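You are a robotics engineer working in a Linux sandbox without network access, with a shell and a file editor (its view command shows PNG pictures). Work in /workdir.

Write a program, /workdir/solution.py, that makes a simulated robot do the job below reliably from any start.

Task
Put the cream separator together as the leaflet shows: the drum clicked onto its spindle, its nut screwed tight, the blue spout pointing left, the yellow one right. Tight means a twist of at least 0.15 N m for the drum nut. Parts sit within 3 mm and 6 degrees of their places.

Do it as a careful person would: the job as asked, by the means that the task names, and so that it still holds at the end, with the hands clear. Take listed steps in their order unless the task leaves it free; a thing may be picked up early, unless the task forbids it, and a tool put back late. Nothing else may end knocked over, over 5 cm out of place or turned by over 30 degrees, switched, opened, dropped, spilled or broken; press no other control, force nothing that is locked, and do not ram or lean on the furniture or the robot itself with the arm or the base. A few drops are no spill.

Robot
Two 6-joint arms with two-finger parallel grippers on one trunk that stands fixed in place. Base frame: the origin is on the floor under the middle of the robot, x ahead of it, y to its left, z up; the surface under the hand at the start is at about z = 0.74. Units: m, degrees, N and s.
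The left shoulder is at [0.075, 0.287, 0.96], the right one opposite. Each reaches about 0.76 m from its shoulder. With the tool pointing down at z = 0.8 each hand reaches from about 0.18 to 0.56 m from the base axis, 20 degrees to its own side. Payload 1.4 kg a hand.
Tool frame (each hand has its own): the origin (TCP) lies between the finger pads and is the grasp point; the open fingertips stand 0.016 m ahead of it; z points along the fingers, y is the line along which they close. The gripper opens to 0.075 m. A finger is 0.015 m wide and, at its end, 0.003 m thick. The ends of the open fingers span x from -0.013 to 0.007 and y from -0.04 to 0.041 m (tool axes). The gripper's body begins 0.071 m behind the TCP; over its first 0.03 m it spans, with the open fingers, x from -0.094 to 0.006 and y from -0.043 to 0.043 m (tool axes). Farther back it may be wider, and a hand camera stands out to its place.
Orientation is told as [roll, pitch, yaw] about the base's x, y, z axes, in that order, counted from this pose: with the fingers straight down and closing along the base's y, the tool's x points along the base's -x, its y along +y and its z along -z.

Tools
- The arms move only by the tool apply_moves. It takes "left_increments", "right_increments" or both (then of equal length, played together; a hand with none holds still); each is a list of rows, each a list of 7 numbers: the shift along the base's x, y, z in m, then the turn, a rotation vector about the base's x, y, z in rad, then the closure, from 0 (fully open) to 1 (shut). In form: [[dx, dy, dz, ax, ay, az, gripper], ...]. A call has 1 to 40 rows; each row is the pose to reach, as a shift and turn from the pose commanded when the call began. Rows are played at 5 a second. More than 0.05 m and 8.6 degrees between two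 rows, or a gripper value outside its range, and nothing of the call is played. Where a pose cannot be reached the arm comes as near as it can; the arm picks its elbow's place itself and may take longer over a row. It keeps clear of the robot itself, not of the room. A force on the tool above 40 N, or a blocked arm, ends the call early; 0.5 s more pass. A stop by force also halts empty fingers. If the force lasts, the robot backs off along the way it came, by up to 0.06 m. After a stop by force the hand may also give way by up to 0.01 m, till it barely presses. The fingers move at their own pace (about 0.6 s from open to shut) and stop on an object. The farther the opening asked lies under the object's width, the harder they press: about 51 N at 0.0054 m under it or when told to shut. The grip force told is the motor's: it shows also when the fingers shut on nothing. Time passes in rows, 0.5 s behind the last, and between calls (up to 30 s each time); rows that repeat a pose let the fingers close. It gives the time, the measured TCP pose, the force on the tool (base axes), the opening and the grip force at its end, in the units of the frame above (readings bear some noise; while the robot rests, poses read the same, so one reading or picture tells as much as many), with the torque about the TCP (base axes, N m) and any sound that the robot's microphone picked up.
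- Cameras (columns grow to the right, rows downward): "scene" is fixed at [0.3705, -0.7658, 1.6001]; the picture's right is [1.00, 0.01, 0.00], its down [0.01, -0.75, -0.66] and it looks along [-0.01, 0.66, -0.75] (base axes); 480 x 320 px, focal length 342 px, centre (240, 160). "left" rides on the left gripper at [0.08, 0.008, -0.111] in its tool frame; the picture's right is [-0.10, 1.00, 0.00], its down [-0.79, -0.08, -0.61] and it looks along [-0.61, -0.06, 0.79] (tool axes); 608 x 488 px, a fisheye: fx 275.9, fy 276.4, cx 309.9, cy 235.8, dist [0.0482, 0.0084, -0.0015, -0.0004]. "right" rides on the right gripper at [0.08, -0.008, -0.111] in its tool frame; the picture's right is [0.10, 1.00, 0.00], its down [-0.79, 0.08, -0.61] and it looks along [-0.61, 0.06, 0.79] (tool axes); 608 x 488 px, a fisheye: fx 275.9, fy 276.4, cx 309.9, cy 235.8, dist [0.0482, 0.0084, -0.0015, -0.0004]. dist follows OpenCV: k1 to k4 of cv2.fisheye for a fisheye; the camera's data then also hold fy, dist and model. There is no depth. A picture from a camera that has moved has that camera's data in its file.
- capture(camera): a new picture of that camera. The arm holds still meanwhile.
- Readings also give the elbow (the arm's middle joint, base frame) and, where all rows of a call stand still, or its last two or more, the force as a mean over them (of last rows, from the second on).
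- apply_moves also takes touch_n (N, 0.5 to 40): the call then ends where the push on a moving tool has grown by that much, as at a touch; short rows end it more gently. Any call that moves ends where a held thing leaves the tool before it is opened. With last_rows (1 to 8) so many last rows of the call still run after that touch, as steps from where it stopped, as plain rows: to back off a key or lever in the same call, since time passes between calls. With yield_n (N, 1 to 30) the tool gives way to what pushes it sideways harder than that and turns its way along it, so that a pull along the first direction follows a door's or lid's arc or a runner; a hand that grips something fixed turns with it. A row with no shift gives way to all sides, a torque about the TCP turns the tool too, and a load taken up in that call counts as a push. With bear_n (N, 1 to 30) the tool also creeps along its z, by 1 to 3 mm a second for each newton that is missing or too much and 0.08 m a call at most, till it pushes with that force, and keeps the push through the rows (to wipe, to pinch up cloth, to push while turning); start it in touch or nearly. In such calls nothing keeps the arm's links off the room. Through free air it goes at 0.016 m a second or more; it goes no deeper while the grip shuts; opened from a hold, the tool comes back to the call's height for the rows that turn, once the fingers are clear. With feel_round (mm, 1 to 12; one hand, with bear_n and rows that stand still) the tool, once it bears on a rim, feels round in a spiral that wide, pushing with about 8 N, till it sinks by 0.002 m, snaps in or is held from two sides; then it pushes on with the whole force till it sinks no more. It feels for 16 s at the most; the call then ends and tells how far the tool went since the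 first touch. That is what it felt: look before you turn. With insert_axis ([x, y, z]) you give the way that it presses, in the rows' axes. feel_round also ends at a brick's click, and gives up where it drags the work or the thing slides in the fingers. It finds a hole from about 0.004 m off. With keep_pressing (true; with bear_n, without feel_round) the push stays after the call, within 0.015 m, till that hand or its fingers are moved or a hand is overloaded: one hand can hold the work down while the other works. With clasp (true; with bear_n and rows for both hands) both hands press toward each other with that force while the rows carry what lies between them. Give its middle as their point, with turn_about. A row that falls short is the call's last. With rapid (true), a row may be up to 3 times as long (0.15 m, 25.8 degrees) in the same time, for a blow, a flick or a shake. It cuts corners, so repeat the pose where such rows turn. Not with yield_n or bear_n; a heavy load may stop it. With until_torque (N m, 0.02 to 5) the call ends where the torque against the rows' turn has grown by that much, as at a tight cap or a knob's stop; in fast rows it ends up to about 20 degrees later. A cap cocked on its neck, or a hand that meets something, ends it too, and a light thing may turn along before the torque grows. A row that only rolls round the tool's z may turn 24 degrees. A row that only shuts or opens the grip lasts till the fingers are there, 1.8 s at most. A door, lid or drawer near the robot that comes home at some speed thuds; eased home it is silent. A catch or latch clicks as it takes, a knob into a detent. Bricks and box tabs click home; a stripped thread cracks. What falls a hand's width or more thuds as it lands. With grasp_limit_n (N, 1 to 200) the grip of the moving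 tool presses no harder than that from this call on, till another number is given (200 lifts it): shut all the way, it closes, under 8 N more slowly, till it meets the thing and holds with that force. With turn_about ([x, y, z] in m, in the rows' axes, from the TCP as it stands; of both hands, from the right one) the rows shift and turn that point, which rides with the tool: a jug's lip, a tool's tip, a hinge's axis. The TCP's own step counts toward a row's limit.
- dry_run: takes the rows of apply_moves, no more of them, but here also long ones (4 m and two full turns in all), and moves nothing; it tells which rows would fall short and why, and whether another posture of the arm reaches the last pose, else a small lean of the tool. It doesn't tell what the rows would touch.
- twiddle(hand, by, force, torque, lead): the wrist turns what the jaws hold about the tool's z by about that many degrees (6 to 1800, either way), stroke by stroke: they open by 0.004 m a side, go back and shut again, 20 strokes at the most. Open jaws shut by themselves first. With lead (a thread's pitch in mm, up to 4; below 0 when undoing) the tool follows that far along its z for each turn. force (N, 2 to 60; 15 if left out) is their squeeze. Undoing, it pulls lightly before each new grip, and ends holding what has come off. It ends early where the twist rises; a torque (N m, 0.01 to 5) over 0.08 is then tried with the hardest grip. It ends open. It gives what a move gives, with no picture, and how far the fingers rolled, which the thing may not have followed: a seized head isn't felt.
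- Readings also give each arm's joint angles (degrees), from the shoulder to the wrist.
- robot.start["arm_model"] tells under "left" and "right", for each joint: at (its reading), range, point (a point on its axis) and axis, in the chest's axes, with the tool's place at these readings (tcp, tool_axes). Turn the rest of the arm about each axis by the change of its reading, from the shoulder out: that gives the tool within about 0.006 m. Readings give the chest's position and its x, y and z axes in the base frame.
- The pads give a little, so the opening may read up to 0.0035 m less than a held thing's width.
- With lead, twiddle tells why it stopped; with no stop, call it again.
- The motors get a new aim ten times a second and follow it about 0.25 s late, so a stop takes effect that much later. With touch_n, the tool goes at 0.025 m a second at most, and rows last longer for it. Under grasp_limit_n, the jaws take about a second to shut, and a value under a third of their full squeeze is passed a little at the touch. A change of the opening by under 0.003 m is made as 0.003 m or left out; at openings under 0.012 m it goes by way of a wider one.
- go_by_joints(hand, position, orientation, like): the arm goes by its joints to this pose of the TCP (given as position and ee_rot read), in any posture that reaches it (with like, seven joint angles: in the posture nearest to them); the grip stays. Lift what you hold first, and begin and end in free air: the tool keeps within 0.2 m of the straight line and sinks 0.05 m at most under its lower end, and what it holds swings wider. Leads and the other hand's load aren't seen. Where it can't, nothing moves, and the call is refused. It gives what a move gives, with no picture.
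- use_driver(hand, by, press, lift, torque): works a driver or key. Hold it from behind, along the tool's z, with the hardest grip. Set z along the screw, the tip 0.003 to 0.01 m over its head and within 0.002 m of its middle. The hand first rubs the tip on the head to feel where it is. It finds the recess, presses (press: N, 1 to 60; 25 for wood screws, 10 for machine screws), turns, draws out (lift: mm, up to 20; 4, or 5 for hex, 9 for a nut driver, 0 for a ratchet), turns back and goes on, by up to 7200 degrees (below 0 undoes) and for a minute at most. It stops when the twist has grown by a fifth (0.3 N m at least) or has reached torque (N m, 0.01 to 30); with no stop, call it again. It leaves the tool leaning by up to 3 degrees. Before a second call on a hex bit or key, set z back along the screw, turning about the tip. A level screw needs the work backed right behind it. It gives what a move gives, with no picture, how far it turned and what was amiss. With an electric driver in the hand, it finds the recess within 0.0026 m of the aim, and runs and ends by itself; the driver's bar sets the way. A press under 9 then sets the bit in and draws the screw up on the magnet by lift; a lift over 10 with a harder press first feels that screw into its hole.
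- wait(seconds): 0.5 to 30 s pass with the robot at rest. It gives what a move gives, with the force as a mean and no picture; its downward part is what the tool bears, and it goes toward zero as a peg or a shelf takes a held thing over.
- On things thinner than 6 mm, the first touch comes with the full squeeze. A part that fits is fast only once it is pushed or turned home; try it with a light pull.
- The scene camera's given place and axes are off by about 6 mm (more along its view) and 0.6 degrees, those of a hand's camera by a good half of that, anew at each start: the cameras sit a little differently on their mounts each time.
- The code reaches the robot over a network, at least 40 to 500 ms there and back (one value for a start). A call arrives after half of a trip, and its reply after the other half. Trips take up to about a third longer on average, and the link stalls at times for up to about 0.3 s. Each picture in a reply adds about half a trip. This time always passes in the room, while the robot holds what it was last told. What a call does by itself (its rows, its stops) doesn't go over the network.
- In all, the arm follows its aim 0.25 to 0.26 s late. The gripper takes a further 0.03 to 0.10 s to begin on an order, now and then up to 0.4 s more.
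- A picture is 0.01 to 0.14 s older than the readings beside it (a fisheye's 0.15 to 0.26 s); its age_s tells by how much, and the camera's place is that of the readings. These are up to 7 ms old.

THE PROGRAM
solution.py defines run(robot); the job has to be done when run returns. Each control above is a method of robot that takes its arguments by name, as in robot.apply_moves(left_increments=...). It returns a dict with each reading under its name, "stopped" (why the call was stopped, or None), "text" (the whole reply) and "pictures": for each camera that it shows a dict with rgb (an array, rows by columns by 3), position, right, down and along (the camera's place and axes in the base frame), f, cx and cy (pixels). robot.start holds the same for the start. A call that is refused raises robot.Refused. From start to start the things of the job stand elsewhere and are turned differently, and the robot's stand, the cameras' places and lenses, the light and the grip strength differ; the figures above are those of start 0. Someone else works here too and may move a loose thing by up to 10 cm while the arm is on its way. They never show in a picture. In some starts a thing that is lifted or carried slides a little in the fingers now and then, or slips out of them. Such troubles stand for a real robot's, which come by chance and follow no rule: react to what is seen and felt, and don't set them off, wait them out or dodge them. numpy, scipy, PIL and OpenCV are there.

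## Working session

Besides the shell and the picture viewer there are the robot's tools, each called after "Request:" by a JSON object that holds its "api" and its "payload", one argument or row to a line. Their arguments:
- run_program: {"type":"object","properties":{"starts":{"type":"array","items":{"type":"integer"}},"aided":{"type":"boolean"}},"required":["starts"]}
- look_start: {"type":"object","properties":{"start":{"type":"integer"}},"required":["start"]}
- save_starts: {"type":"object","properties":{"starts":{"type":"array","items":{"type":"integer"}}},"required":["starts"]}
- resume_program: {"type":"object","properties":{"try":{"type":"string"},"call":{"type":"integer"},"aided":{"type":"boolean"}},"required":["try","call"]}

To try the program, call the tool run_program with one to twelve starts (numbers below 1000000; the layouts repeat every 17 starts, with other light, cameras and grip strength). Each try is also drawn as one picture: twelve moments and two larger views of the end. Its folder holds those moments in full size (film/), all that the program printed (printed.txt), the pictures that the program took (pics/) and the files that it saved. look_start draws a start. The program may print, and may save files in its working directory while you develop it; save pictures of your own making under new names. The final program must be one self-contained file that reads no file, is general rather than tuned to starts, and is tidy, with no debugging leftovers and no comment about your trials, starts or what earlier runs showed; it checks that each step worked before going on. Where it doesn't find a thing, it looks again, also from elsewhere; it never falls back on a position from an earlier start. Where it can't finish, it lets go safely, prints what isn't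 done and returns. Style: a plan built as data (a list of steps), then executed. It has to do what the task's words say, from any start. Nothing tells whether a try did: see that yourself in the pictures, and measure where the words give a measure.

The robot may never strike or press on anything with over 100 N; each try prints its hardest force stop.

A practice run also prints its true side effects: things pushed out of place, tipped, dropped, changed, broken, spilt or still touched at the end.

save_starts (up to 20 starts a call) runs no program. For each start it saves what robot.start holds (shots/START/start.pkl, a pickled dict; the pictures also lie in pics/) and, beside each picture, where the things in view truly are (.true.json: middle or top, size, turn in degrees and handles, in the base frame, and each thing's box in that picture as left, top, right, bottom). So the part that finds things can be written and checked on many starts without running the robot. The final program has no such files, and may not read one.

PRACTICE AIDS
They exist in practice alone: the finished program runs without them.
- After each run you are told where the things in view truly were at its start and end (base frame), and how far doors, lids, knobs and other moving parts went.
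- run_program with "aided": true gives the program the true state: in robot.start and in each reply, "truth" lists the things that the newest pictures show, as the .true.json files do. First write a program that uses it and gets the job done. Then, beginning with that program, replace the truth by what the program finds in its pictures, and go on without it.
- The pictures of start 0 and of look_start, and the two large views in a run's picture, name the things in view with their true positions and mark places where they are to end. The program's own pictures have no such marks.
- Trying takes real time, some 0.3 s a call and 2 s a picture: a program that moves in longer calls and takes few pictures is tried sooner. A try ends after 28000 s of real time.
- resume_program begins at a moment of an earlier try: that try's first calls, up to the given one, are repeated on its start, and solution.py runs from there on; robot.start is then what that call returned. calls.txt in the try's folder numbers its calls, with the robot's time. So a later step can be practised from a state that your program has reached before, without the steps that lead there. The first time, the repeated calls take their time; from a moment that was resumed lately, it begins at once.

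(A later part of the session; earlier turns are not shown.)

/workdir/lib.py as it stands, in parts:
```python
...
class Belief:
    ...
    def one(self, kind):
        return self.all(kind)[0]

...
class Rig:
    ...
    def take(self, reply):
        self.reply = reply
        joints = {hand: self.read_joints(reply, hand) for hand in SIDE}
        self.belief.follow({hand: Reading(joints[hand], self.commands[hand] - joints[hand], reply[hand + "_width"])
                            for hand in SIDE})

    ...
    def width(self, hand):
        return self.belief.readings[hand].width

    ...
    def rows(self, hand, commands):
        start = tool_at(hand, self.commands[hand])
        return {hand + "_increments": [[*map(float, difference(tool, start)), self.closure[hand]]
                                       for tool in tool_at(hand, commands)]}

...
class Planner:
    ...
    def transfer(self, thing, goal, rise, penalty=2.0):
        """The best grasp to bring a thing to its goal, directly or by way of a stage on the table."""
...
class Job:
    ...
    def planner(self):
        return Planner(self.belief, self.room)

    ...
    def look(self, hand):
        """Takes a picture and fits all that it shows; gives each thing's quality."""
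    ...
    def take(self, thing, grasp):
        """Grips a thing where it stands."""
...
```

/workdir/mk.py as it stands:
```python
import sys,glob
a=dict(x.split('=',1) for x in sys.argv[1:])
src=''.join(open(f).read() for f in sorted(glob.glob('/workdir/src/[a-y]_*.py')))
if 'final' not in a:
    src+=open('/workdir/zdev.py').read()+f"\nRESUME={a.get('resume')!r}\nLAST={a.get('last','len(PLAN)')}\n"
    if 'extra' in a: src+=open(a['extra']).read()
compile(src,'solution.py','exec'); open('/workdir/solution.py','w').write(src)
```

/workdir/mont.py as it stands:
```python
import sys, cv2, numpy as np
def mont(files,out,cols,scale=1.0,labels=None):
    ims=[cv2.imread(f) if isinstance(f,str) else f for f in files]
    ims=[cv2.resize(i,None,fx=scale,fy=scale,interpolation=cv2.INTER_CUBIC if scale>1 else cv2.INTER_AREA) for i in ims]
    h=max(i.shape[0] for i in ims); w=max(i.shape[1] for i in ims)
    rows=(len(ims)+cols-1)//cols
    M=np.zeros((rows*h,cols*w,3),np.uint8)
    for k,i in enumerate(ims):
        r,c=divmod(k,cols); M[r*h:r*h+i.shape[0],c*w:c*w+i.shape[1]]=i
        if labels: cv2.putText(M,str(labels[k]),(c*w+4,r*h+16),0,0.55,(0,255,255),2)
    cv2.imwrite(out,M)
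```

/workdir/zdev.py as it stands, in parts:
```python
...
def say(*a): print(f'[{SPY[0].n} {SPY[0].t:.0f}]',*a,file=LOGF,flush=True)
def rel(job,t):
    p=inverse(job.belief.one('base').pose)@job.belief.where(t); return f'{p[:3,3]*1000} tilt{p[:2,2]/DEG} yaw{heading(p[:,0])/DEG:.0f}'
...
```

```bash
cd /workdir; cat src/h_planning.py src/i_job.py
```

```text
# ---------------------------------------------------------------- planning


@dataclass(frozen=True)
class Grip:
    """A way to pinch a part, in mm: across its axis (radius 0) or by its wall, at one of these heights."""

    radius: float
    heights: tuple
    width: float
    cost: float = 0.0


GRIPS = {
    "drum bottom": [Grip(0, (48, 57, 66), 13.2), Grip(0, (2.5, 0.5), 56, 0.5)],
    "cone disc": [Grip(0, (1, 2.5, 4), 56)],
    "top disc": [Grip(0, (1, 2.5, 4), 56)],
    "drum hood": [Grip(0, (18, 24), 66)],
    "drum nut": [Grip(0, (9, 11, 13), 30)],
    "skim spout": [Grip(53.4, (34, 38), 3.2)],
    "cream spout": [Grip(53.4, (32, 38), 3.2)],
    "float chamber": [Grip(53.5, (20, 24), 3)],
    "milk float": [Grip(0, (11, 13, 15, 17), 56)],
    "milk tank": [Grip(83.4, (80, 85), 3.5)],
    "tank stopper": [Grip(0, (108, 112), 21.2)],
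}
PAD = np.array([-1, 0, 8]) * MM
TAKING_PLAY, LEAVING_PLAY = 18 * MM, 10 * MM
HOVER = 50 * MM
SPINS = np.array([frame(rotation=rotation) for rotation in about(2, np.arange(24) * 15 * DEG)])
GRIPPER_BODY = np.array([[x, y, z] for z in (-71, -101) for x in (6.4, -94) for y in (-46, 46)]) * MM
GRIPPER_BALLS = np.array([[89, 0, -123, 30], [56, 0, -125, 18], [25, 0, -125, 18], [-44, 0, -125, 46],
                          [-44, 0, -165, 52]]) * MM


@lru_cache(None)
def gripper_balls(opening):
    """Balls that cover the gripper with some margin, as rows of centre and radius in the tool frame."""
    blocks = [(finger, margin) for wedge, counts, margin in zip(FINGER_WEDGES, ((6, 4, 2), (5, 5, 2), (2, 6, 2)), (0, 1, 2))
              for finger in both_fingers(solid(wedge, counts), opening)] + [(solid(GRIPPER_BODY, (2, 7, 6)), 2)]
    return np.vstack([np.c_[points, np.full(len(points), margin * MM)] for points, margin in blocks] + [GRIPPER_BALLS])


def arm_balls(hand, postures, riding):
    """Centres and radii of the balls of an arm, with those that ride on its tool, for an array of postures."""
    tools, points, _ = linkage(hand, postures)
    forearm = [points[:, 3] + share * (points[:, 2] - points[:, 3]) for share in (0, 0.25, 0.5, 0.75, 1)]
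    centres = riding[:, :3] @ tools[:, :3, :3].transpose(0, 2, 1) + tools[:, None, :3, 3]
    return np.hstack([centres, np.stack(forearm, 1)]), np.r_[riding[:, 3], [50 * MM] * 5]


@lru_cache(None)
def grasps(kind, grip):
    """Tool poses in the part's frame that fit this grip, at every tilt about the closing line, and their costs."""
    body, poses, costs = SHAPES[kind][0], [], []
    finger = np.vstack([solid(wedge, (12, 8, 2)) for wedge in FINGER_WEDGES[:2]])
    for rank, height in enumerate(grip.heights):
        for tilt in np.arange(-170, 181, 10) * DEG:
            for yaw in (0, np.pi) if grip.radius else (0,):
                rotation = pointing(yaw, tilt)
                pose = frame(np.array([0, grip.radius, height]) * MM - rotation @ PAD, rotation)
                if grip.radius:
                    inside = carry(pose, finger)
                    inside = inside[inside[:, 2] < body.height, 0]
                    pose = shifted(pose, -(inside.min() + inside.max()) / 2 * X)
                balls = gripper_balls(grip.width * MM + (LEAVING_PLAY if grip.radius else 3 * MM))
                if (body.gap(carry(pose, balls[:, :3])) - balls[:, 3]).min() > 0:
                    poses.append(pose)
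                    costs.append(grip.cost + 0.12 * rank + 1.5 * np.tanh(((tilt - 12 * DEG) / (55 * DEG)) ** 2))
    return np.array(poses), np.array(costs)


def squared(pose):
    """The pose spun about its own axis so that its y is level; upright poses stay as they are."""
    axis = pose[:3, 2]
    if abs(axis[2]) > 0.995:
        return pose
    level_y = unit(np.cross(Z, axis))
    return frame(pose[:3, 3], np.stack([np.cross(level_y, axis), level_y, axis], 1))


@dataclass
class Grasp:
    """Which hand takes a thing, with the tool's pose in the thing's frame, and where it is to go from there."""

    cost: float
    hand: str
    grip: Grip
    pose: np.ndarray
    stage: np.ndarray = None


class Planner:
    """Grasps and paths. Postures here are true joint angles, not readings."""

    def __init__(self, belief, room):
        self.belief, self.room = belief, room

    def posture(self, hand):
        return joints_for(hand, self.belief.tool(hand))

    def room_left(self, hand, postures):
        return joint_room(postures - self.belief.joint_errors(hand))

    def riding(self, hand):
        """The balls of the gripper as it is now, and of what it holds."""
        balls, thing = [gripper_balls(round(self.belief.readings[hand].width, 3))], self.belief.held(hand)
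        for shape, pose in thing.bodies(thing.pose) if thing else ():
            points = carry(pose, shape.skin(max(8 * MM, shape.reach / 5)))
            balls.append(np.c_[points, np.zeros(len(points))])
        return np.vstack(balls)

    def clearance(self, hand, postures, riding, bodies):
        centres, radii = arm_balls(hand, postures, riding)
        return (self.room.gap(centres.reshape(-1, 3), bodies).reshape(centres.shape[:2]) - radii).min(1)

    def stance_costs(self, hand, tools, opening, bodies, rise):
        """What it costs to come straight down by rise to each tool pose: infinite if it can't be done."""
        shape, tools = tools.shape[:-2], tools.reshape(-1, 4, 4)
        low, high = joints_for(hand, tools), joints_for(hand, frame(rise * Z) @ tools)
        room = np.minimum(self.room_left(hand, low), self.room_left(hand, high))
        some = np.flatnonzero((room > 4 * DEG) & (tools[:, 2, 2] < 0.3) & (np.abs(high - low).max(1) < 50 * DEG))
        clear = np.full(len(tools), np.inf)
        for share in (0, 0.3, 0.65, 1):
            postures = joints_for(hand, frame(share * rise * Z) @ tools[some])
            found = self.clearance(hand, postures, gripper_balls(round(opening, 3)), bodies)
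            clear[some] = np.minimum(clear[some], found)
            some = some[found > 0.5 * MM]
        costs = np.full(len(tools), np.inf)
        costs[some] = (np.maximum(1 - clear[some] / (4 * MM), 0) ** 2 + 2 * np.maximum(1 - room[some] / (20 * DEG), 0) ** 2
                       + 0.4 * ((low[some, 4] - np.pi / 2) / (45 * DEG)) ** 2 + 0.15 * (low[some, 5] / (90 * DEG)) ** 2)
        return costs.reshape(shape)

    def options(self, thing, pose, play, rise, useful=None):
        """For each hand and grip, the costs by spin and grasp of holding the thing at this pose."""
        bodies, table = self.belief.bodies(but=thing) + thing.bodies(pose), {}
        for hand in SIDE:
            for grip in GRIPS[thing.kind]:
                local, _ = grasps(thing.kind, grip)
                some = np.isfinite(useful[hand, grip]).any(0) if useful else np.ones(len(local), bool)
                table[hand, grip] = np.full((len(SPINS), len(local)), np.inf)
                table[hand, grip][:, some] = self.stance_costs(hand, pose @ SPINS[:, None] @ local[some],
                                                               min(grip.width * MM + play, OPEN), bodies, rise)
        return table

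    @staticmethod
    def match(thing, taking, leaving):
        """The best grasp that serves at both ends; a part without a nozzle may arrive at any spin."""
        best = None
        for (hand, grip), costs in taking.items():
            local, own = grasps(thing.kind, grip)
            costs = costs + own + (leaving[hand, grip] if thing.kind in SPOUTS else leaving[hand, grip].min(0))
            spin, which = np.unravel_index(costs.argmin(), costs.shape)
            if costs[spin, which] < (best.cost if best else np.inf):
                best = Grasp(costs[spin, which], hand, grip, SPINS[spin] @ local[which])
        return best

    def stages(self, thing):
        """Poses on free parts of the table at which the thing could be put down to be gripped anew."""
        places = level(TABLE + 13 * MM)
        free = self.room.gap(places + 40 * MM * Z, self.belief.bodies(but=thing)) > 40 * MM
        free &= (self.room.to_edge.ravel() > thing.body.reach + 20 * MM) & (self.room.beside_board(places) > thing.body.reach + 5 * MM)
        for other in self.belief.known():
            if other is not thing:
                free &= norm((places - carry(other.pose, other.middle))[:, :2]) > other.body.reach + thing.body.reach + 10 * MM
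        places = places[free & (places[:, 0] > 0.24)]
        awkward = np.minimum(*(np.abs(norm((places - shoulder(hand))[:, :2]) - 0.38) for hand in SIDE))
        awkward += 0.25 * norm(places - thing.pose[:3, 3])
        rests = [rest for rest in thing.body.rests() if rest[0] == 0 or thing.kind in ("drum bottom", "tank stopper") and rest[0] > 80 * DEG]
        for i in leaders(places, -awkward, 0.07, 8):
            for tilt, height in rests[thing.kind == "tank stopper":]:
                for yaw in RANDOM.permutation(8) * 45 * DEG if tilt or thing.kind in SPOUTS else (0,):
                    rotation = turn(yaw * Z) @ turn(tilt * Y)
                    pose = frame([*(places[i] - rotation @ thing.middle)[:2], TABLE + height], rotation)
                    skin = np.vstack([carry(place, shape.skin(10 * MM)) for shape, place in thing.bodies(pose)])
                    skin[:, 2] = np.maximum(skin[:, 2], TABLE + 9 * MM)
                    if self.room.gap(skin, self.belief.bodies(but=thing)).min() > 8 * MM:
                        yield pose

    def transfer(self, thing, goal, rise, penalty=2.0):
        """The best grasp to bring a thing to its goal, directly or by way of a stage on the table."""
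        start = thing.pose if thing.kind in SPOUTS else squared(thing.pose)
        taking = self.options(thing, start, TAKING_PLAY, HOVER)
        if not any(np.isfinite(costs).any() for costs in taking.values()):
            taking = self.options(thing, start, LEAVING_PLAY, HOVER)
        leaving = self.options(thing, goal, LEAVING_PLAY, rise)
        best, found = self.match(thing, taking, leaving), 0
        for stage in self.stages(thing) if not best or best.cost > 2 + penalty else ():
            first = self.match(thing, taking, self.options(thing, stage, LEAVING_PLAY, HOVER, taking))
            second = first and self.match(thing, self.options(thing, stage, TAKING_PLAY, HOVER, leaving), leaving)
            if second:
                first.cost, first.stage, found = max(first.cost, second.cost) + penalty, stage, found + 1
                best = first if not best or first.cost < best.cost else best
            if found >= 8:
                break
        if best:
            best.pose = inverse(thing.pose) @ start @ best.pose
        return best

    def best_spin(self, thing, goal, rise, opening):
        """The goal, spun about its axis to where the hand that holds the thing gets there best."""
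        goals = goal @ (SPINS[:1] if thing.kind in SPOUTS else SPINS)
        bodies = self.belief.bodies(but=thing)
        costs = self.stance_costs(thing.holder, goals @ inverse(thing.pose), opening, bodies, rise)
        if not np.isfinite(costs.min()):
            raise Trouble(f"the {thing.kind} can't be put down as it is held")
        return goals[costs.argmin()]

    def paths(self, hand, tool, margin=18 * MM):
        """Clear paths in joint space to a tool pose, shortest first, each as its postures after the start."""
        start, end = self.posture(hand), joints_for(hand, tool)
        riding, bodies = self.riding(hand), self.belief.bodies(but=self.belief.held(hand))
        others, other_radii = arm_balls(OTHER[hand], self.posture(OTHER[hand])[None], GRIPPER_BALLS)
        others = np.vstack([others[0], self.belief.tool(OTHER[hand])[:3, 3] - 0.04 * self.belief.tool(OTHER[hand])[:3, 2]])
        tries = [np.array([start, end])]
        for boldness in np.linspace(0.3, 2, 240):
            shares = [[0.5], [0, 1], [0.15, 0.85], [0], [1]][RANDOM.integers(5)]
            detour = boldness * DEG * (RANDOM.normal(size=6) * [6, 5, 10, 12, 8, 6] + [0, -10, 0, 0, 0, 0])
            tries.append(np.array([start] + [start + share * (end - start) + detour for share in shares] + [end]))
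        tries = [subdivided(hand, path, 25 * MM) for path in tries if len(path) == 2 or self.room_left(hand, path[1:-1]).min() > 3 * DEG]
        at_ends = self.clearance(hand, np.array([start, end]), riding, bodies) - 1.5 * MM
        for path in sorted(tries, key=lambda path: strides(tool_at(hand, path)).sum()):
            along = np.r_[0, np.cumsum(strides(tool_at(hand, path)))]
            needed = np.minimum(margin, np.minimum(at_ends[0] + 0.15 * along, at_ends[1] + 0.15 * (along[-1] - along)))
            centres, radii = arm_balls(hand, path, riding[::5])
            apart = norm(centres[:, :, None] - others) - radii[:, None] - np.r_[other_radii, 0.07]
            if apart.min() > min(0.01, apart[0].min() - MM) and (self.clearance(hand, path, riding, bodies) > needed).all():
                yield path[1:]


# ---------------------------------------------------------------- the job


@dataclass(frozen=True)
class Step:
    """One part to fit, in mm: its foot's height over the table when seated, and lifts above that seat."""

    kind: str
    seat: float
    clear: float  # the lift at which it passes over all that is built so far
    gate: float  # the lift at which its snug fit begins
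    bore: float = 0  # the height of that fit in the part
    drop: float = 0  # the lift at which the fingers let go
    yaw: float = 0
    finish: str = None


PLAN = [
    Step("drum bottom", 89, clear=22, gate=10.3, drop=3, finish="click"),
    *[Step("cone disc", 105.3 + 3.5 * i, clear=80 - 3.5 * i, gate=41.2 - 3.5 * i, bore=16, drop=max(9 - 3.5 * i, 2))
      for i in range(6)],
    Step("top disc", 126.3, clear=59, gate=20.2, bore=16, drop=2),
    Step("drum hood", 105.3, clear=82, gate=16.7, bore=55),
    Step("drum nut", 163.3, clear=24, gate=13.7, finish="screw"),
    Step("skim spout", 87.3, clear=100, gate=5.5, yaw=90),
    Step("cream spout", 131.8, clear=56, gate=5.5, yaw=-90),
    Step("float chamber", 176.3, clear=20, gate=5.5),
    Step("milk float", 184.3, clear=38, gate=7, drop=3),
    Step("milk tank", 205, clear=22, gate=7),
    Step("tank stopper", 210, clear=34, gate=20.7),
]
# Where the left hand looks from first, as x, y, z, yaw and pitch; the right one mirrors it.
VIEWS = [(0.27, 0.30, 1.0, 0, 0), (0.36, 0.2, 1.0, -70, 10), (0.33, 0.12, 0.97, 30, 0), (0.30, 0.0, 0.97, -20, 10),
         (0.44, 0.02, 1.0, -55, 22), (0.50, 0.22, 1.0, -15, 22), (0.48, 0.44, 1.0, 10, 22), (0.30, 0.48, 0.99, 35, 5)]
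PARKED = (0.22, 0.52, 1.03, 55, 15)
SEARCH_ORDER = [SPOUTS + ("milk tank", "float chamber", "top disc", "milk float"),
                ("cone disc", "drum hood", "drum bottom", "tank stopper", "drum nut")]


def mirrored(hand, view):
    x, y, z, yaw, pitch = view
    return frame([x, y * SIDE[hand], z], pointing(yaw * DEG * SIDE[hand], pitch * DEG))


def usual_rests(thing):
    """How a thing stands before anyone has touched it, as tilts and heights of its origin."""
    if thing.kind in ON_PEGS:
        return [(0, PEG_SEAT)]
    if thing.kind == "tank stopper":
        return [(0, BOARD)]
    return [(tilt, TABLE + height) for tilt, height in thing.body.rests()
            if tilt == 0 or thing.kind == "drum bottom" and 100 * DEG < tilt < 130 * DEG]


class Job:
    def __init__(self, robot):
        self.rig = Rig(robot, ["base"] + [step.kind for step in PLAN])
        self.room = Room()
        self.parked = set()

    @property
    def belief(self):
        return self.rig.belief

    @property
    def planner(self):
        return Planner(self.belief, self.room)

    # ---- seeing

    def survey(self):
        """Looks over the table with both hands and finds everything."""
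        rig, pictures = self.rig, []
        for hand in SIDE:
            rig.anchor(hand)
        rig.move("right", [joints_for("right", mirrored("right", PARKED))], BRISK)
        for hand in SIDE:
            for view in VIEWS:
                rig.move(hand, [joints_for(hand, mirrored(hand, view))], BRISK)
                pictures.append(rig.picture(hand))
            rig.move(hand, [joints_for(hand, mirrored(hand, PARKED))], BRISK)
            self.parked.add(hand)
        readings = self.belief.readings
        belief = rig.belief = find_base(self.belief, pictures)
        self.room.map_table(belief, pictures)
        allowed = (self.room.to_edge > 0) & (np.minimum(*(norm(GRID - shoulder(hand)[:2]) for hand in SIDE)) < 0.8)
        for kinds in SEARCH_ORDER:
            for kind in kinds:
                for thing in belief.all(kind):
                    locate(belief, pictures, thing, usual_rests(thing), allowed)
            sweep(belief, pictures, sorted(belief.known(), key=lambda thing: -thing.body.radius))
            self.room.map_table(belief, pictures)
            allowed &= self.room.to_tall > 0
        self.room.map_board(belief)
        belief.follow(readings)

    def look(self, hand):
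        """Takes a picture and fits all that it shows; gives each thing's quality."""
        belief, picture, qualities = self.belief, self.rig.picture(hand), {}
        belief.attend(picture)
        belief.see_fingers(picture)
        for thing in sorted(belief.known(), key=lambda thing: (thing.kind != "base", -thing.body.radius)):
            if thing.kind != "base":
                belief.loosen(thing, spread(0.3, 0.3, 0.4, 0.4) if thing.holder else spread(0.1, 0.02, 0.02, 0.05))
            qualities[thing] = belief.see(picture, thing)
            if qualities[thing] is not None:
                thing.misses = 0 if qualities[thing] >= LEAST_QUALITY else thing.misses + 1
        return qualities

    def confirm(self, hand, thing):
        if (self.look(hand)[thing] or 0) < LEAST_QUALITY:
            raise Trouble(f"the {thing.kind} is not where it was")

    # ---- moving

    def travel(self, hand, tool):
        """Goes to a tool pose by a clear path, with the other arm out of the way."""
        if OTHER[hand] not in self.parked:
            self.parked.add(hand)
            self.travel(OTHER[hand], mirrored(OTHER[hand], PARKED))
            self.parked.add(OTHER[hand])
        self.parked.discard(hand)
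        for path, _ in zip(self.planner.paths(hand, tool), range(8)):
            postures = [self.belief.joints_to(hand, pose) for pose in tool_at(hand, path)]
            if self.rig.reaches(hand, postures):
                return self.rig.move(hand, postures, BRISK)
        raise Trouble(f"the {hand} arm finds no clear way")

    def rise(self, hand, height, pace=CALM):
        self.rig.glide(hand, shifted(self.belief.tool(hand), height * Z), pace)

    def align(self, thing, point, target, within=0.45 * MM):
        """Brings a point of a held thing over a target."""
        for _ in range(5):
            now = carry(self.belief.where(thing), point)
            if norm((target - now)[:2]) < within and abs(target[2] - now[2]) < 2 * MM:
                break
            self.rig.nudge(thing.holder, now, (target - now) * [1, 1, abs(target[2] - now[2]) > 1.5 * MM])

    # ---- handling

    def take(self, thing, grasp):
        """Grips a thing where it stands."""
        rig, hand, width = self.rig, grasp.hand, grasp.grip.width * MM
        rig.set_opening(hand, width + TAKING_PLAY)
        self.travel(hand, shifted(thing.pose @ grasp.pose, HOVER * Z))
        self.confirm(hand, thing)
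        rig.glide(hand, shifted(thing.pose @ grasp.pose, 14 * MM * Z))
        self.confirm(hand, thing)
        rig.glide(hand, thing.pose @ grasp.pose, SLOW)
        for _ in range(2):
            tool = self.belief.tool(hand)[:3, 3]
            if norm(shift := (thing.pose @ grasp.pose)[:3, 3] - tool) > 1.2 * MM:
                rig.nudge(hand, tool, shift)
        rig.set_opening(hand, 0)
        if not max(width - 5 * MM, 0.5 * MM) < rig.width(hand) < width + 4 * MM:
            raise Trouble(f"the fingers did not close on the {thing.kind}")
        self.belief.suppose(thing, thing.pose, spread(1.5, 1.5, 2.5, 2.5), hand)

    def lift(self, thing):
        hand = thing.holder
        self.rig.servos[hand].doubt(0.3 * DEG)
        self.rise(hand, HOVER)
        self.confirm(hand, thing)

    def let_go(self, thing, rests_at, rise):
        """Opens the fingers and takes the hand away upward."""
        hand = thing.holder
        self.rig.set_opening(hand, self.rig.width(hand) + LEAVING_PLAY + 1.5 * MM)
        self.belief.suppose(thing, rests_at, spread(1.2, 2, 1.5, 1.5))
        self.rig.servos[hand].doubt(0.3 * DEG)
        self.rise(hand, rise)
        return hand

    def set_down(self, thing, stage):
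        """Puts a held thing on the table."""
        hand = thing.holder
        stage = self.planner.best_spin(thing, stage, HOVER, self.rig.width(hand) + LEAVING_PLAY)
        self.travel(hand, shifted(stage, 35 * MM * Z) @ inverse(thing.pose))
        self.confirm(hand, thing)
        self.rig.glide(hand, shifted(stage, 6 * MM * Z) @ inverse(thing.pose))
        self.rig.glide(hand, shifted(stage, -2 * MM * Z) @ inverse(thing.pose), SLOW, free=False)
        self.let_go(thing, self.belief.where(thing), HOVER)
        self.confirm(hand, thing)

    def seat_of(self, step, lift=0, spin=np.eye(4)):
        base = self.belief.one("base").pose
        return base @ frame((step.seat + lift) * MM * Z, turn(step.yaw * DEG * Z)) @ spin

    def insert(self, thing, step):
        """Lowers a held part onto the stack; gives the spin at which it arrives."""
        rig, hand = self.rig, thing.holder
        low = self.seat_of(step, step.drop)
        spin = inverse(low) @ self.planner.best_spin(thing, low, (step.clear - step.drop) * MM, rig.width(hand) + LEAVING_PLAY)
        bore = step.bore * MM * Z

        def tool(lift):
            return self.seat_of(step, lift, spin) @ inverse(thing.pose)

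        def lifted():
            return carry(inverse(self.seat_of(step)) @ self.belief.where(thing), bore)[2] / MM - step.bore

        self.travel(hand, tool(step.clear))
        self.confirm(hand, thing)
        for attempt in range(8):
            rig.glide(hand, tool(step.gate + 4))
            if attempt < 2:
                self.look(hand)
            aside = (attempt > 1) * 1.3 * MM * turn(attempt * 60 * DEG * Z)[:, 0]
            self.align(thing, bore, carry(self.seat_of(step, step.gate + 3), bore) + aside)
            now = carry(self.belief.where(thing), bore)
            rig.nudge(hand, now, -(lifted() - step.gate + 7) * MM * Z, free=False)
            if lifted() < step.gate - 3:
                break
        else:
            raise Trouble(f"the {thing.kind} does not go in")
        if lifted() > step.drop + 1:
            rig.glide(hand, tool(step.drop - 1), CALM, free=False)
        return spin

    def fit(self, step):
        """Fetches the step's part and puts it in its place."""
        thing = next(thing for thing in self.belief.all(step.kind) if not thing.fitted)
        for _ in range(3):
            grasp = self.planner.transfer(thing, self.seat_of(step, step.drop), (step.clear - step.drop) * MM)
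            if not grasp:
                raise Trouble(f"the {thing.kind} can't be gripped where it is")
            self.take(thing, grasp)
            self.lift(thing)
            if grasp.stage is None:
                break
            self.set_down(thing, grasp.stage)
        spin = self.insert(thing, step)
        hand = self.let_go(thing, self.seat_of(step, 0, spin), (step.clear - step.drop) * MM)
        self.look(hand)
        thing.fitted = True
```

View /workdir/start0/pics/000_scene.png

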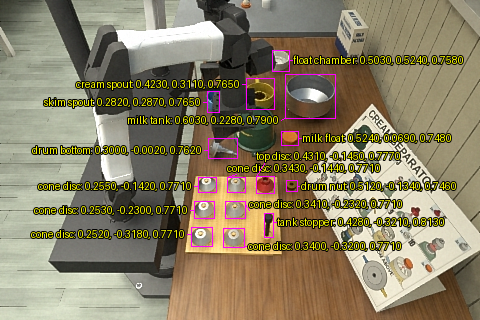

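```bash
cd /workdir; ls runs; cat runs/012_start6/trace.txt | tail -40; tail -5 runs/012_start6/calls.txt; cat sh.py; cat dev.py
```

```text
002_start1
003_start0
004_start0
005_start0
006_start0
006_start6
007_start0
008_start0
009_start0
009_start1
009_start2
009_start3
009_start4
009_start5
009_start6
009_start7
009_start8
010_start0
011_start0
012_start0
012_start6
013_start0
[37 97] survey [402.5  20.9 740. ] []
[37 97] CHECKPOINT 0 call 37
[37 97] TAKE drum bottom right cost0.0 w13.2 tilt10 h56 [314.  -86.1 796. ] [ 40.3  26.1 116.   27.9  89.2  -4.7] 
[41 126] look r base.72 bott.50 | bott [ -84.6 -107.4    0.2] tilt[0. 0.] yaw1
[43 130] look r base.76 bott.56 | bott [ -84.7 -107.5    0.2] tilt[0. 0.] yaw1
[47 138]   grip 0->13.3 53.3N
[49 142] look r base.72 bott.70 | bott [ -89.1 -110.4   44.4] tilt[1.3 0.4] yaw1
[51 147]   move 35.0 err [-0.1 -0.1  2. ] [  0.1  -0.3 113.1] tilt[-0.3 -0.1] yaw-0 F [-3.3 -4.2 -2.9]
[52 147] look r base.74 bott.74 | bott [  0.9  -0.6 113.3] tilt[-0.5  0.2] yaw-0
[53 150]   move 12.0 err [-0.7 -0.6 -0.5] [ -0.9  -0.8 102.8] tilt[0.  0.2] yaw-0 F [-3.3 -3.5 -3.2]
[54 150] look r base.72 bott.72 | bott [ -1.2  -0.5 102.8] tilt[0.2 0.1] yaw-0
[55 152]   move 4.0 err [-0.7  0.   0.5] [ -0.9   0.1 103.2] tilt[0.1 0.1] yaw0 F [ 0.7  0.7 -1. ]
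[56 154]   move 4.0 err [-0.7  0.   0. ] [ -0.9  -0.1 103.2] tilt[0.1 0.1] yaw0 F [ 0.4  0.5 -0.8]
[57 156]   move 4.0 err [-0.5 -0.2  0. ] [ -0.6  -0.3 103.2] tilt[0.1 0.1] yaw0 F [-0.8  0.  -0.9]
[58 157]   move 4.0 err [-0.5 -0.2 -0. ] [ -0.6  -0.3 103.2] tilt[0.1 0.1] yaw0 F [ 0.7 -0.1 -1.1]
[59 159]   move 4.0 err [-0.7 -0.  -0. ] [ -0.9  -0.  103.2] tilt[0.1 0.1] yaw0 F [-2.2 -1.1 -2.6]
[60 161]   move 4.0 err [-0.1 -0.3  0.1] [-0.9 -0.7 92.4] tilt[0.7 0.7] yaw0 F [-1.9 -0.2 -2.1]
[63 165] look r base.73 bott.57 | bott [-0.6 -0.7 91.9] tilt[-0.3  0.3] yaw0
[63 165] CHECKPOINT 1 call 63
59 158.7 s apply_moves
60 161.0 s apply_moves
61 162.7 s apply_moves
62 165.1 s apply_moves
63 165.4 s capture
# usage: sh.py RUN n1 n2 ... [raw|full] : zoomed overlays of logged looks
import sys,glob,pickle,cv2,numpy as np
from mont import mont
run=glob.glob('/workdir/runs/'+sys.argv[1]+'*')[0]; opt=[a for a in sys.argv[2:] if not a.isdigit()]; ims=[]; ns=[int(a) for a in sys.argv[2:] if a.isdigit()]
U=lambda v:v/np.linalg.norm(v)
for n in ns:
    d=pickle.load(open(f'{run}/look{n:04}.pkl','rb')); im=cv2.imdecode(d['jpg'],1); o=d['pose'][:3,3]; R=d['pose'][:3,:3]
    def proj(p):
        c=(p-o)@R; r=np.maximum(np.hypot(c[...,0],c[...,1]),1e-9); t=np.minimum(np.arctan2(r,c[...,2]),1.6); return c[...,:2]*(t*np.polyval(d['bend'],t*t)/r)[...,None]*d['focal']+d['centre']
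    if 'full' in opt:
        im=im[:370].copy()
        if 'raw' not in opt:
            for u,v in proj(d['edges']): cv2.circle(im,(int(round(u)),int(round(v))),0,(255,0,255),-1)
        ims.append(cv2.rotate(im,cv2.ROTATE_180)); continue
    W=400; a=d['target']-o; D=np.linalg.norm(a); a=a/D; r=U(np.cross(a,[0,0,1])); dn=np.cross(a,r); f=W/2/min(d['half']/D,1.0)
    u,v=np.meshgrid(np.arange(W)-W/2,np.arange(W)-W/2); m=proj(o+(a+u[...,None]/f*r+v[...,None]/f*dn)).astype(np.float32)
    im=cv2.remap(im,m[...,0],m[...,1],cv2.INTER_LANCZOS4); c=d['edges']-o
    if 'raw' not in opt:
        for x,y,z in zip(c@r,c@dn,c@a):
            if z>0.01: cv2.circle(im,(int(round(x/z*f+W/2)),int(round(y/z*f+W/2))),1,(255,0,255),-1)
    ims.append(im)
mont(ims,'/workdir/v/a.png',min(len(ims),3 if 'full' in opt else 4),labels=ns)
import glob,pickle,json,time,sys
import types
src=''.join(open(f).read() for f in sorted(glob.glob('/workdir/src/[a-y]_*.py')))
import os
if open('/workdir/lib.py').read()!=src:
    open(f'/workdir/lib.{os.getpid()}','w').write(src); os.replace(f'/workdir/lib.{os.getpid()}','/workdir/lib.py')
from lib import *
import lib
from mont import mont
np.set_printoptions(suppress=True,linewidth=200,precision=2)
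def pose_of(r,h): return frame(r[h+'_position'],Rotation.from_euler('xyz',r[h+'_ee_rot'],degrees=True).as_matrix()@DOWN)
def old_pics(f):
    L=pickle.load(open(f,'rb')); out=[]; cmd={}
    for e in L:
        cmd[e['h']]=joints_for(e['h'],frame(*e['cmd']))
        if e['kind']=='cap':
            rd={}
            for h in SIDE:
                q=joints_for(h,pose_of(e['r'],h)); rd[h]=Reading(q,cmd.get(h,q)-q,e['r'][h+'_width'])
            out.append(Picture(e['pic'],e['h'],rd))
    return out
def truth(s):
    tr={}
    for c in ['scene','left','right']:
        for t in json.load(open(f'/workdir/shots/{s%17}/pics/000_{c}.true.json'))['things']: tr[(t['name'],tuple(t['centre']))]=t
    return [t for t in tr.values() if t['name'] in SHAPES]
def true_pose(t):
    p=np.array([*t['centre'][:2],t['foot_top_z'][0]]); R=turn(t['yaw']*DEG*Z)
    if 'spout' in t['name']: p-=0.039*R[:,0]
    return frame(p,R)
def draw(B,pic,scale=2,things=None,rot=True):
    im=cv2.resize(np.ascontiguousarray(pic.rgb[:370,:,::-1]),None,fx=scale,fy=scale,interpolation=cv2.INTER_CUBIC)
    for t in things or B.known():
        for u,v in pic.project(B.visible_edges(pic,t,B.where(t))[0]): cv2.circle(im,(int(round((u+.5)*scale-.5)),int(round((v+.5)*scale-.5))),0 if scale<3 else 1,(255,0,255),-1)
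    return cv2.rotate(im,cv2.ROTATE_180) if rot else im
KINDS=['base','drum bottom']+['cone disc']*6+['top disc','drum hood','drum nut','skim spout','cream spout','float chamber','milk float','milk tank','tank stopper']
def zoomed(B,p,target,half,W=480,things=None,up=Z,marks=True):
    o=p.eye; a=target-o; D=norm(a); a=a/D; r=unit(np.cross(a,up)); d=np.cross(a,r); f=W/2/(half/D)
    u,v=np.meshgrid(np.arange(W)-W/2,np.arange(W)-W/2)
    m=p.project(o+(a+u[...,None]/f*r+v[...,None]/f*d)).astype(np.float32)
    im=cv2.remap(np.ascontiguousarray(p.rgb[...,::-1]),m[...,0],m[...,1],cv2.INTER_LANCZOS4)
    for t in (things or B.known()) if marks else []:
        c=B.visible_edges(p,t,B.where(t))[0]-o
        for x,y,z in zip(c@r,c@d,c@a):
            if z>0: cv2.circle(im,(int(round(x/z*f+W/2)),int(round(y/z*f+W/2))),1,(255,0,255),-1)
    return im

def load(f):
    x=pickle.load(open(f,'rb'))
    for t in (x[0] if isinstance(x,tuple) else x).things: t.shapes=SHAPES[t.kind]; t.body=t.shapes[0]
    return x
```

```bash
cd /workdir; cat > x2.py <<'EOF'
def extra(job):
    rig=job.rig; B=job.belief; drum=B.one('drum bottom'); hand='right'
    g=job.planner.transfer(drum,drum.pose,0.02)
    job.take(drum,g); hand=g.hand
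    def st(tag):
        say(tag,rel(job,drum),'F',np.array(rig.reply[hand+'_contact_force']),'T',np.array(rig.reply[hand+'_ft_torque'])*1000,'w',rig.width(hand)*1000)
    st('gripped')
    job.look(hand)
    for n in (8,16,28):
        r=rig.robot.apply_moves(**rig.rows(hand,np.tile(rig.commands[hand],(12,1))),bear_n=n,insert_axis=[0,0,-1])
        say(r['text'])
        rig.take(r); st(f'bear{n}'); 
        job.look(hand)
EOF
python3 mk.py resume=012_start6/state01.pkl last=1 extra=x2.py
```

```text
(no output)
```

Request:
{"api": "resume_program", "payload": {
  "try": "012_start6",
  "call": 63
}}

```text
start 6: the program ran to its end; ended at 196 s after 16 calls; force stops 0; side effects: sep drum is still touched; picture: runs/014_start6/film.png
truly, at the start (base frame, m): cone disc middle [0.328, -0.198, 0.771], turned -100.0 degrees; cone disc middle [0.313, -0.285, 0.771], turned -100.0 degrees; cone disc middle [0.297, -0.371, 0.771], turned -100.0 degrees; cone disc middle [0.414, -0.213, 0.771], turned -100.0 degrees; cone disc middle [0.399, -0.3, 0.771], turned -100.0 degrees; cone disc middle [0.384, -0.387, 0.771], turned -100.0 degrees; top disc middle [0.501, -0.229, 0.777], turned -100.0 degrees; drum hood middle [0.266, 0.139, 0.769], turned -64.0 degrees; skim spout middle [0.283, 0.427, 0.765], turned 80.0 degrees; cream spout middle [0.464, 0.209, 0.765], turned 105.0 degrees; float chamber middle [0.566, 0.42, 0.758], turned -70.0 degrees; milk float middle [0.304, 0.041, 0.748], turned 17.0 degrees; milk tank middle [0.662, 0.092, 0.79], turned -86.0 degrees; tank stopper middle [0.471, -0.402, 0.813], turned -100.0 degrees; drum bottom middle [0.321, -0.077, 0.784], turned -71.0 degrees; drum nut middle [0.527, 0.053, 0.746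], turned -11.0 degrees
truly, at the end (base frame, m): cone disc middle [0.328, -0.198, 0.771], turned -100.0 degrees; cone disc middle [0.313, -0.285, 0.771], turned -100.0 degrees; cone disc middle [0.297, -0.371, 0.771], turned -100.0 degrees; cone disc middle [0.414, -0.213, 0.771], turned -100.0 degrees; cone disc middle [0.399, -0.3, 0.771], turned -100.0 degrees; cone disc middle [0.384, -0.387, 0.771], turned -100.0 degrees; top disc middle [0.501, -0.229, 0.777], turned -100.0 degrees; drum hood middle [0.266, 0.139, 0.769], turned -64.0 degrees; skim spout middle [0.283, 0.427, 0.765], turned 80.0 degrees; cream spout middle [0.464, 0.209, 0.765], turned 105.0 degrees; float chamber middle [0.566, 0.42, 0.758], turned -70.0 degrees; milk float middle [0.304, 0.041, 0.748], turned 17.0 degrees; milk tank middle [0.662, 0.092, 0.79], turned -86.0 degrees; tank stopper middle [0.471, -0.402, 0.813], turned -100.0 degrees; drum bottom middle [0.405, 0.03, 0.873], turned -72.0 degrees; drum nut middle [0.527, 0.053, 0.746], turned -11.0 degrees
```

```bash
cd /workdir; cat runs/014_start6/trace.txt; cat runs/014_start6/printed.txt | tail; ls runs/014_start6
```

```text
[63 165] CHECKPOINT 1 call 63
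[63 165] TAKE drum bottom right cost0.0 w13.2 tilt20 h55 [399.1  18.1 887.1] [43.3 36.2 77.9 45.9 90.3 -0.5] 
[67 173] look r base.72 bott.62 | bott [-0.7 -0.8 91.9] tilt[-0.4  0.3] yaw0
[69 177] look r base.73 bott.66 | bott [-0.7 -0.8 91.6] tilt[-0.5  0.3] yaw0
[72 183]   grip 0->13.3 52.8N
[72 183] gripped [-0.7 -0.8 91.6] tilt[-0.5  0.3] yaw0 F [-0.5 -0.7 -1. ] T [ 10. -20. -40.] w 13.299999999999999
[73 183] look r base.74 bott.75 | bott [-0.8 -0.5 91.2] tilt[-0.5  0.2] yaw-0
[74 187] t: 187.3
left_position: [0.2192, 0.5192, 1.0302]
left_ee_rot: [0.2, -14.7, 55.1]
left_contact_force: [-1.1, -0.1, -0.1]
left_mean force: [0.03, 0.28, -0.01]
left_ft_torque: [-0.04, 0.03, -0.02]
left_width: 0.0749
left_grip_force: 0.0
left_joint angles: [-53.9, -3.2, 0.0, 95.5, 73.1, 90.5, 1.2]
left_elbow: [0.0631, 0.3042, 1.2242]
right_position: [0.3977, 0.036, 0.8919]
right_ee_rot: [1.9, -24.1, 42.5]
right_contact_force: [2.4, 0.7, 8.3]
right_mean force: [2.05, 1.47, 6.23]
right_ft_torque: [-0.21, 0.26, -0.01]
right_width: 0.0133
right_grip_force: 52.5
right_joint angles: [44.3, 34.8, 0.0, 79.9, 41.2, 88.9, 1.6]
right_elbow: [0.1819, -0.1809, 1.1771]
right joints allow a turn about the tool's z of: [120.0, -120.0]
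chest position: [-0.0001, -0.0002, 0.9601]
chest axes: [[1.0, 0.0, 0.0001], [0.0, 1.0, 0.0001], [-0.0001, -0.0001, 1.0]]
[74 187] bear8 [-0.2  0.1 90. ] tilt[-0.9 -0.3] yaw-0 F [2.4 0.7 8.3] T [-210.  260.  -10.] w 13.299999999999999
[75 187] look r base.73 bott.75 | bott [-0.3 -0.  90.6] tilt[-0.6 -0.3] yaw-0
[76 191] t: 191.3
left_position: [0.2192, 0.5192, 1.0302]
left_ee_rot: [0.2, -14.7, 55.1]
left_contact_force: [-0.6, 0.5, 0.7]
left_mean force: [-0.14, 0.25, 0.05]
left_ft_torque: [-0.02, 0.03, 0.0]
left_width: 0.0749
left_grip_force: 0.1
left_joint angles: [-53.9, -3.2, 0.0, 95.5, 73.1, 90.5, 1.2]
left_elbow: [0.0631, 0.3042, 1.2242]
right_position: [0.3979, 0.0364, 0.8901]
right_ee_rot: [1.9, -25.3, 42.5]
right_contact_force: [0.2, -1.6, 16.6]
right_mean force: [0.34, -0.19, 13.68]
right_ft_torque: [-0.27, 0.29, -0.04]
right_width: 0.0129
right_grip_force: 52.7
right_joint angles: [44.3, 33.9, 0.0, 82.0, 38.8, 88.9, 1.7]
right_elbow: [0.1801, -0.183, 1.1791]
right joints allow a turn about the tool's z of: [120.0, -120.0]
chest position: [-0.0003, -0.0002, 0.9601]
chest axes: [[1.0, 0.0, 0.0003], [0.0, 1.0, 0.0001], [-0.0003, -0.0001, 1.0]]
[76 191] bear16 [ 0.7  1.3 89.2] tilt[-1.5 -1.1] yaw-0 F [ 0.2 -1.6 16.6] T [-270.  290.  -40.] w 12.9
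[77 191] look r base.73 bott.76 | bott [ 0.   0.3 90.3] tilt[-0.6 -0.3] yaw-0
[78 195] NOTE heard: snap
[78 195] t: 195.1
left_position: [0.2192, 0.5192, 1.0302]
left_ee_rot: [0.2, -14.7, 55.1]
left_contact_force: [0.0, 0.5, -0.6]
left_mean force: [-0.08, 0.08, 0.14]
left_ft_torque: [-0.05, -0.01, -0.06]
left_width: 0.0749
left_grip_force: 0.0
left_joint angles: [-53.9, -3.2, 0.0, 95.5, 73.1, 90.5, 1.2]
left_elbow: [0.0631, 0.3042, 1.2242]
right_position: [0.3985, 0.0362, 0.8869]
right_ee_rot: [2.0, -26.6, 42.4]
right_contact_force: [-7.0, -6.4, 28.2]
right_mean force: [-4.31, -4.34, 23.06]
right_ft_torque: [-0.35, 0.28, 0.0]
right_width: 0.0129
right_grip_force: 52.5
right_joint angles: [44.3, 33.0, 0.0, 84.6, 35.8, 88.9, 1.7]
right_elbow: [0.177, -0.186, 1.1811]
right joints allow a turn about the tool's z of: [120.0, -120.0]
chest position: [-0.0005, -0.0003, 0.9601]
chest axes: [[1.0, 0.0, 0.0006], [0.0, 1.0, 0.0002], [-0.0006, -0.0002, 1.0]]
heard: snap
[78 195] bear28 [ 1.8  1.1 88. ] tilt[-1.5 -1.3] yaw-0 F [-7.  -6.4 28.2] T [-350.  280.    0.] w 12.9
[79 195] look r base.72 bott.75 | bott [ 0.2  0.1 89.2] tilt[-0.4 -0.3] yaw-0
calls.txt
film
film.png
look0067.pkl
look0069.pkl
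look0073.pkl
look0075.pkl
look0077.pkl
look0079.pkl
pics
printed.txt
solution.py
state01.pkl
trace.txt
```

```bash
cd /workdir; cat > solution.py <<'EOF'
import numpy as np
def run(robot):
    f=open('trace.txt','w')
    def st(tag,r): print(tag,r['t'],r['right_position'],r['right_ee_rot'],r['right_contact_force'],r['right_width'],r['right_joint angles'],file=f,flush=True)
    st('start',robot.start)
    r=robot.wait(seconds=1); st('wait',r)
    r=robot.apply_moves(right_increments=[[0,0,0,0,0,0,1]]*3); st('zero',r)
    r=robot.apply_moves(right_increments=[[0,0,0,0,0,0,1]]*10,bear_n=28,insert_axis=[0,0,-1]); st('bear',r); print(r.keys(),file=f)
    for i in range(6):
        r=robot.apply_moves(right_increments=[[0,0,0.005,0,0,0,1]]*2); st('up5',r); print([l for l in r['text'].split('\n') if 'heard' in l or 'stop' in l],file=f)
EOF
```

```text
(no output)
```

Request:
{"api": "resume_program", "payload": {
  "try": "014_start6",
  "call": 79
}}

```text
start 6: the program ran to its end; ended at 210 s after 9 calls; force stops 0; side effects: sep drum is still touched; picture: runs/015_start6/film.png
truly, at the start (base frame, m): cone disc middle [0.328, -0.198, 0.771], turned -100.0 degrees; cone disc middle [0.313, -0.285, 0.771], turned -100.0 degrees; cone disc middle [0.297, -0.371, 0.771], turned -100.0 degrees; cone disc middle [0.414, -0.213, 0.771], turned -100.0 degrees; cone disc middle [0.399, -0.3, 0.771], turned -100.0 degrees; cone disc middle [0.384, -0.387, 0.771], turned -100.0 degrees; top disc middle [0.501, -0.229, 0.777], turned -100.0 degrees; drum hood middle [0.266, 0.139, 0.769], turned -64.0 degrees; skim spout middle [0.283, 0.427, 0.765], turned 80.0 degrees; cream spout middle [0.464, 0.209, 0.765], turned 105.0 degrees; float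 chamber middle [0.566, 0.42, 0.758], turned -70.0 degrees; milk float middle [0.304, 0.041, 0.748], turned 17.0 degrees; milk tank middle [0.662, 0.092, 0.79], turned -86.0 degrees; tank stopper middle [0.471, -0.402, 0.813], turned -100.0 degrees; drum bottom middle [0.321, -0.077, 0.784], turned -71.0 degrees; drum nut middle [0.527, 0.053, 0.746], turned -11.0 degrees
truly, at the end (base frame, m): cone disc middle [0.328, -0.198, 0.771], turned -100.0 degrees; cone disc middle [0.313, -0.285, 0.771], turned -100.0 degrees; cone disc middle [0.297, -0.371, 0.771], turned -100.0 degrees; cone disc middle [0.414, -0.213, 0.771], turned -100.0 degrees; cone disc middle [0.399, -0.3, 0.771], turned -100.0 degrees; cone disc middle [0.384, -0.387, 0.771], turned -100.0 degrees; top disc middle [0.501, -0.229, 0.777], turned -100.0 degrees; drum hood middle [0.266, 0.139, 0.769], turned -64.0 degrees; skim spout middle [0.283, 0.427, 0.765], turned 80.0 degrees; cream spout middle [0.464, 0.209, 0.765], turned 105.0 degrees; float chamber middle [0.566, 0.42, 0.758], turned -70.0 degrees; milk float middle [0.304, 0.041, 0.748], turned 17.0 degrees; milk tank middle [0.662, 0.092, 0.79], turned -86.0 degrees; tank stopper middle [0.471, -0.402, 0.813], turned -100.0 degrees; drum bottom middle [0.405, 0.03, 0.873], turned -72.0 degrees; drum nut middle [0.527, 0.053, 0.746], turned -11.0 degrees
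```

```bash
cd /workdir; cat runs/015_start6/trace.txt
```

```text
start 195.5 [0.3984, 0.0363, 0.8866] [2.0, -26.6, 42.4] [-6.5, -6.7, 26.5] 0.0129 [44.3, 33.0, 0.0, 84.6, 35.8, 88.9, 1.7]
wait 197.5 [0.3984, 0.0363, 0.8866] [2.0, -26.6, 42.4] [-7.5, -7.4, 26.6] 0.0129 [44.3, 33.0, 0.0, 84.6, 35.8, 88.9, 1.7]
zero 198.9 [0.3984, 0.0364, 0.8866] [2.0, -26.6, 42.4] [-7.3, -6.5, 26.6] 0.0129 [44.3, 33.0, 0.0, 84.6, 35.8, 88.9, 1.7]
bear 201.9 [0.3982, 0.0364, 0.8861] [2.0, -26.6, 42.4] [-6.6, -7.1, 28.5] 0.0129 [44.3, 33.0, 0.0, 84.8, 35.6, 88.9, 1.7]
dict_keys(['stopped', 'text', 't', 'left_position', 'left_ee_rot', 'left_contact_force', 'left_mean force', 'left_ft_torque', 'left_width', 'left_grip_force', 'left_joint angles', 'left_elbow', 'right_position', 'right_ee_rot', 'right_contact_force', 'right_mean force', 'right_ft_torque', 'right_width', 'right_grip_force', 'right_joint angles', 'right_elbow', "right joints allow a turn about the tool's z of", 'chest position', 'chest axes', 'pictures'])
up5 203.1 [0.3985, 0.0363, 0.8868] [2.0, -26.7, 42.4] [-7.6, -7.9, 27.0] 0.0129 [44.3, 32.9, 0.0, 84.8, 35.6, 88.8, 1.7]
[]
up5 204.3 [0.3985, 0.0362, 0.8871] [2.0, -26.7, 42.4] [-7.5, -7.5, 24.6] 0.0129 [44.3, 32.9, 0.0, 84.7, 35.7, 88.8, 1.7]
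[]
up5 205.7 [0.3981, 0.0362, 0.8874] [2.0, -26.7, 42.4] [-8.7, -7.6, 22.8] 0.0129 [44.3, 32.8, 0.0, 84.7, 35.7, 88.8, 1.7]
[]
up5 206.9 [0.398, 0.0361, 0.8877] [2.0, -26.7, 42.4] [-8.6, -7.7, 20.9] 0.0129 [44.3, 32.8, 0.0, 84.7, 35.8, 88.8, 1.7]
[]
up5 208.2 [0.3982, 0.0361, 0.888] [2.0, -26.7, 42.4] [-8.9, -8.9, 18.2] 0.0129 [44.3, 32.8, 0.0, 84.7, 35.8, 88.8, 1.7]
[]
up5 209.4 [0.3982, 0.036, 0.8884] [2.0, -26.7, 42.4] [-9.6, -9.3, 15.2] 0.0129 [44.2, 32.7, 0.0, 84.6, 35.9, 88.8, 1.7]
[]
```

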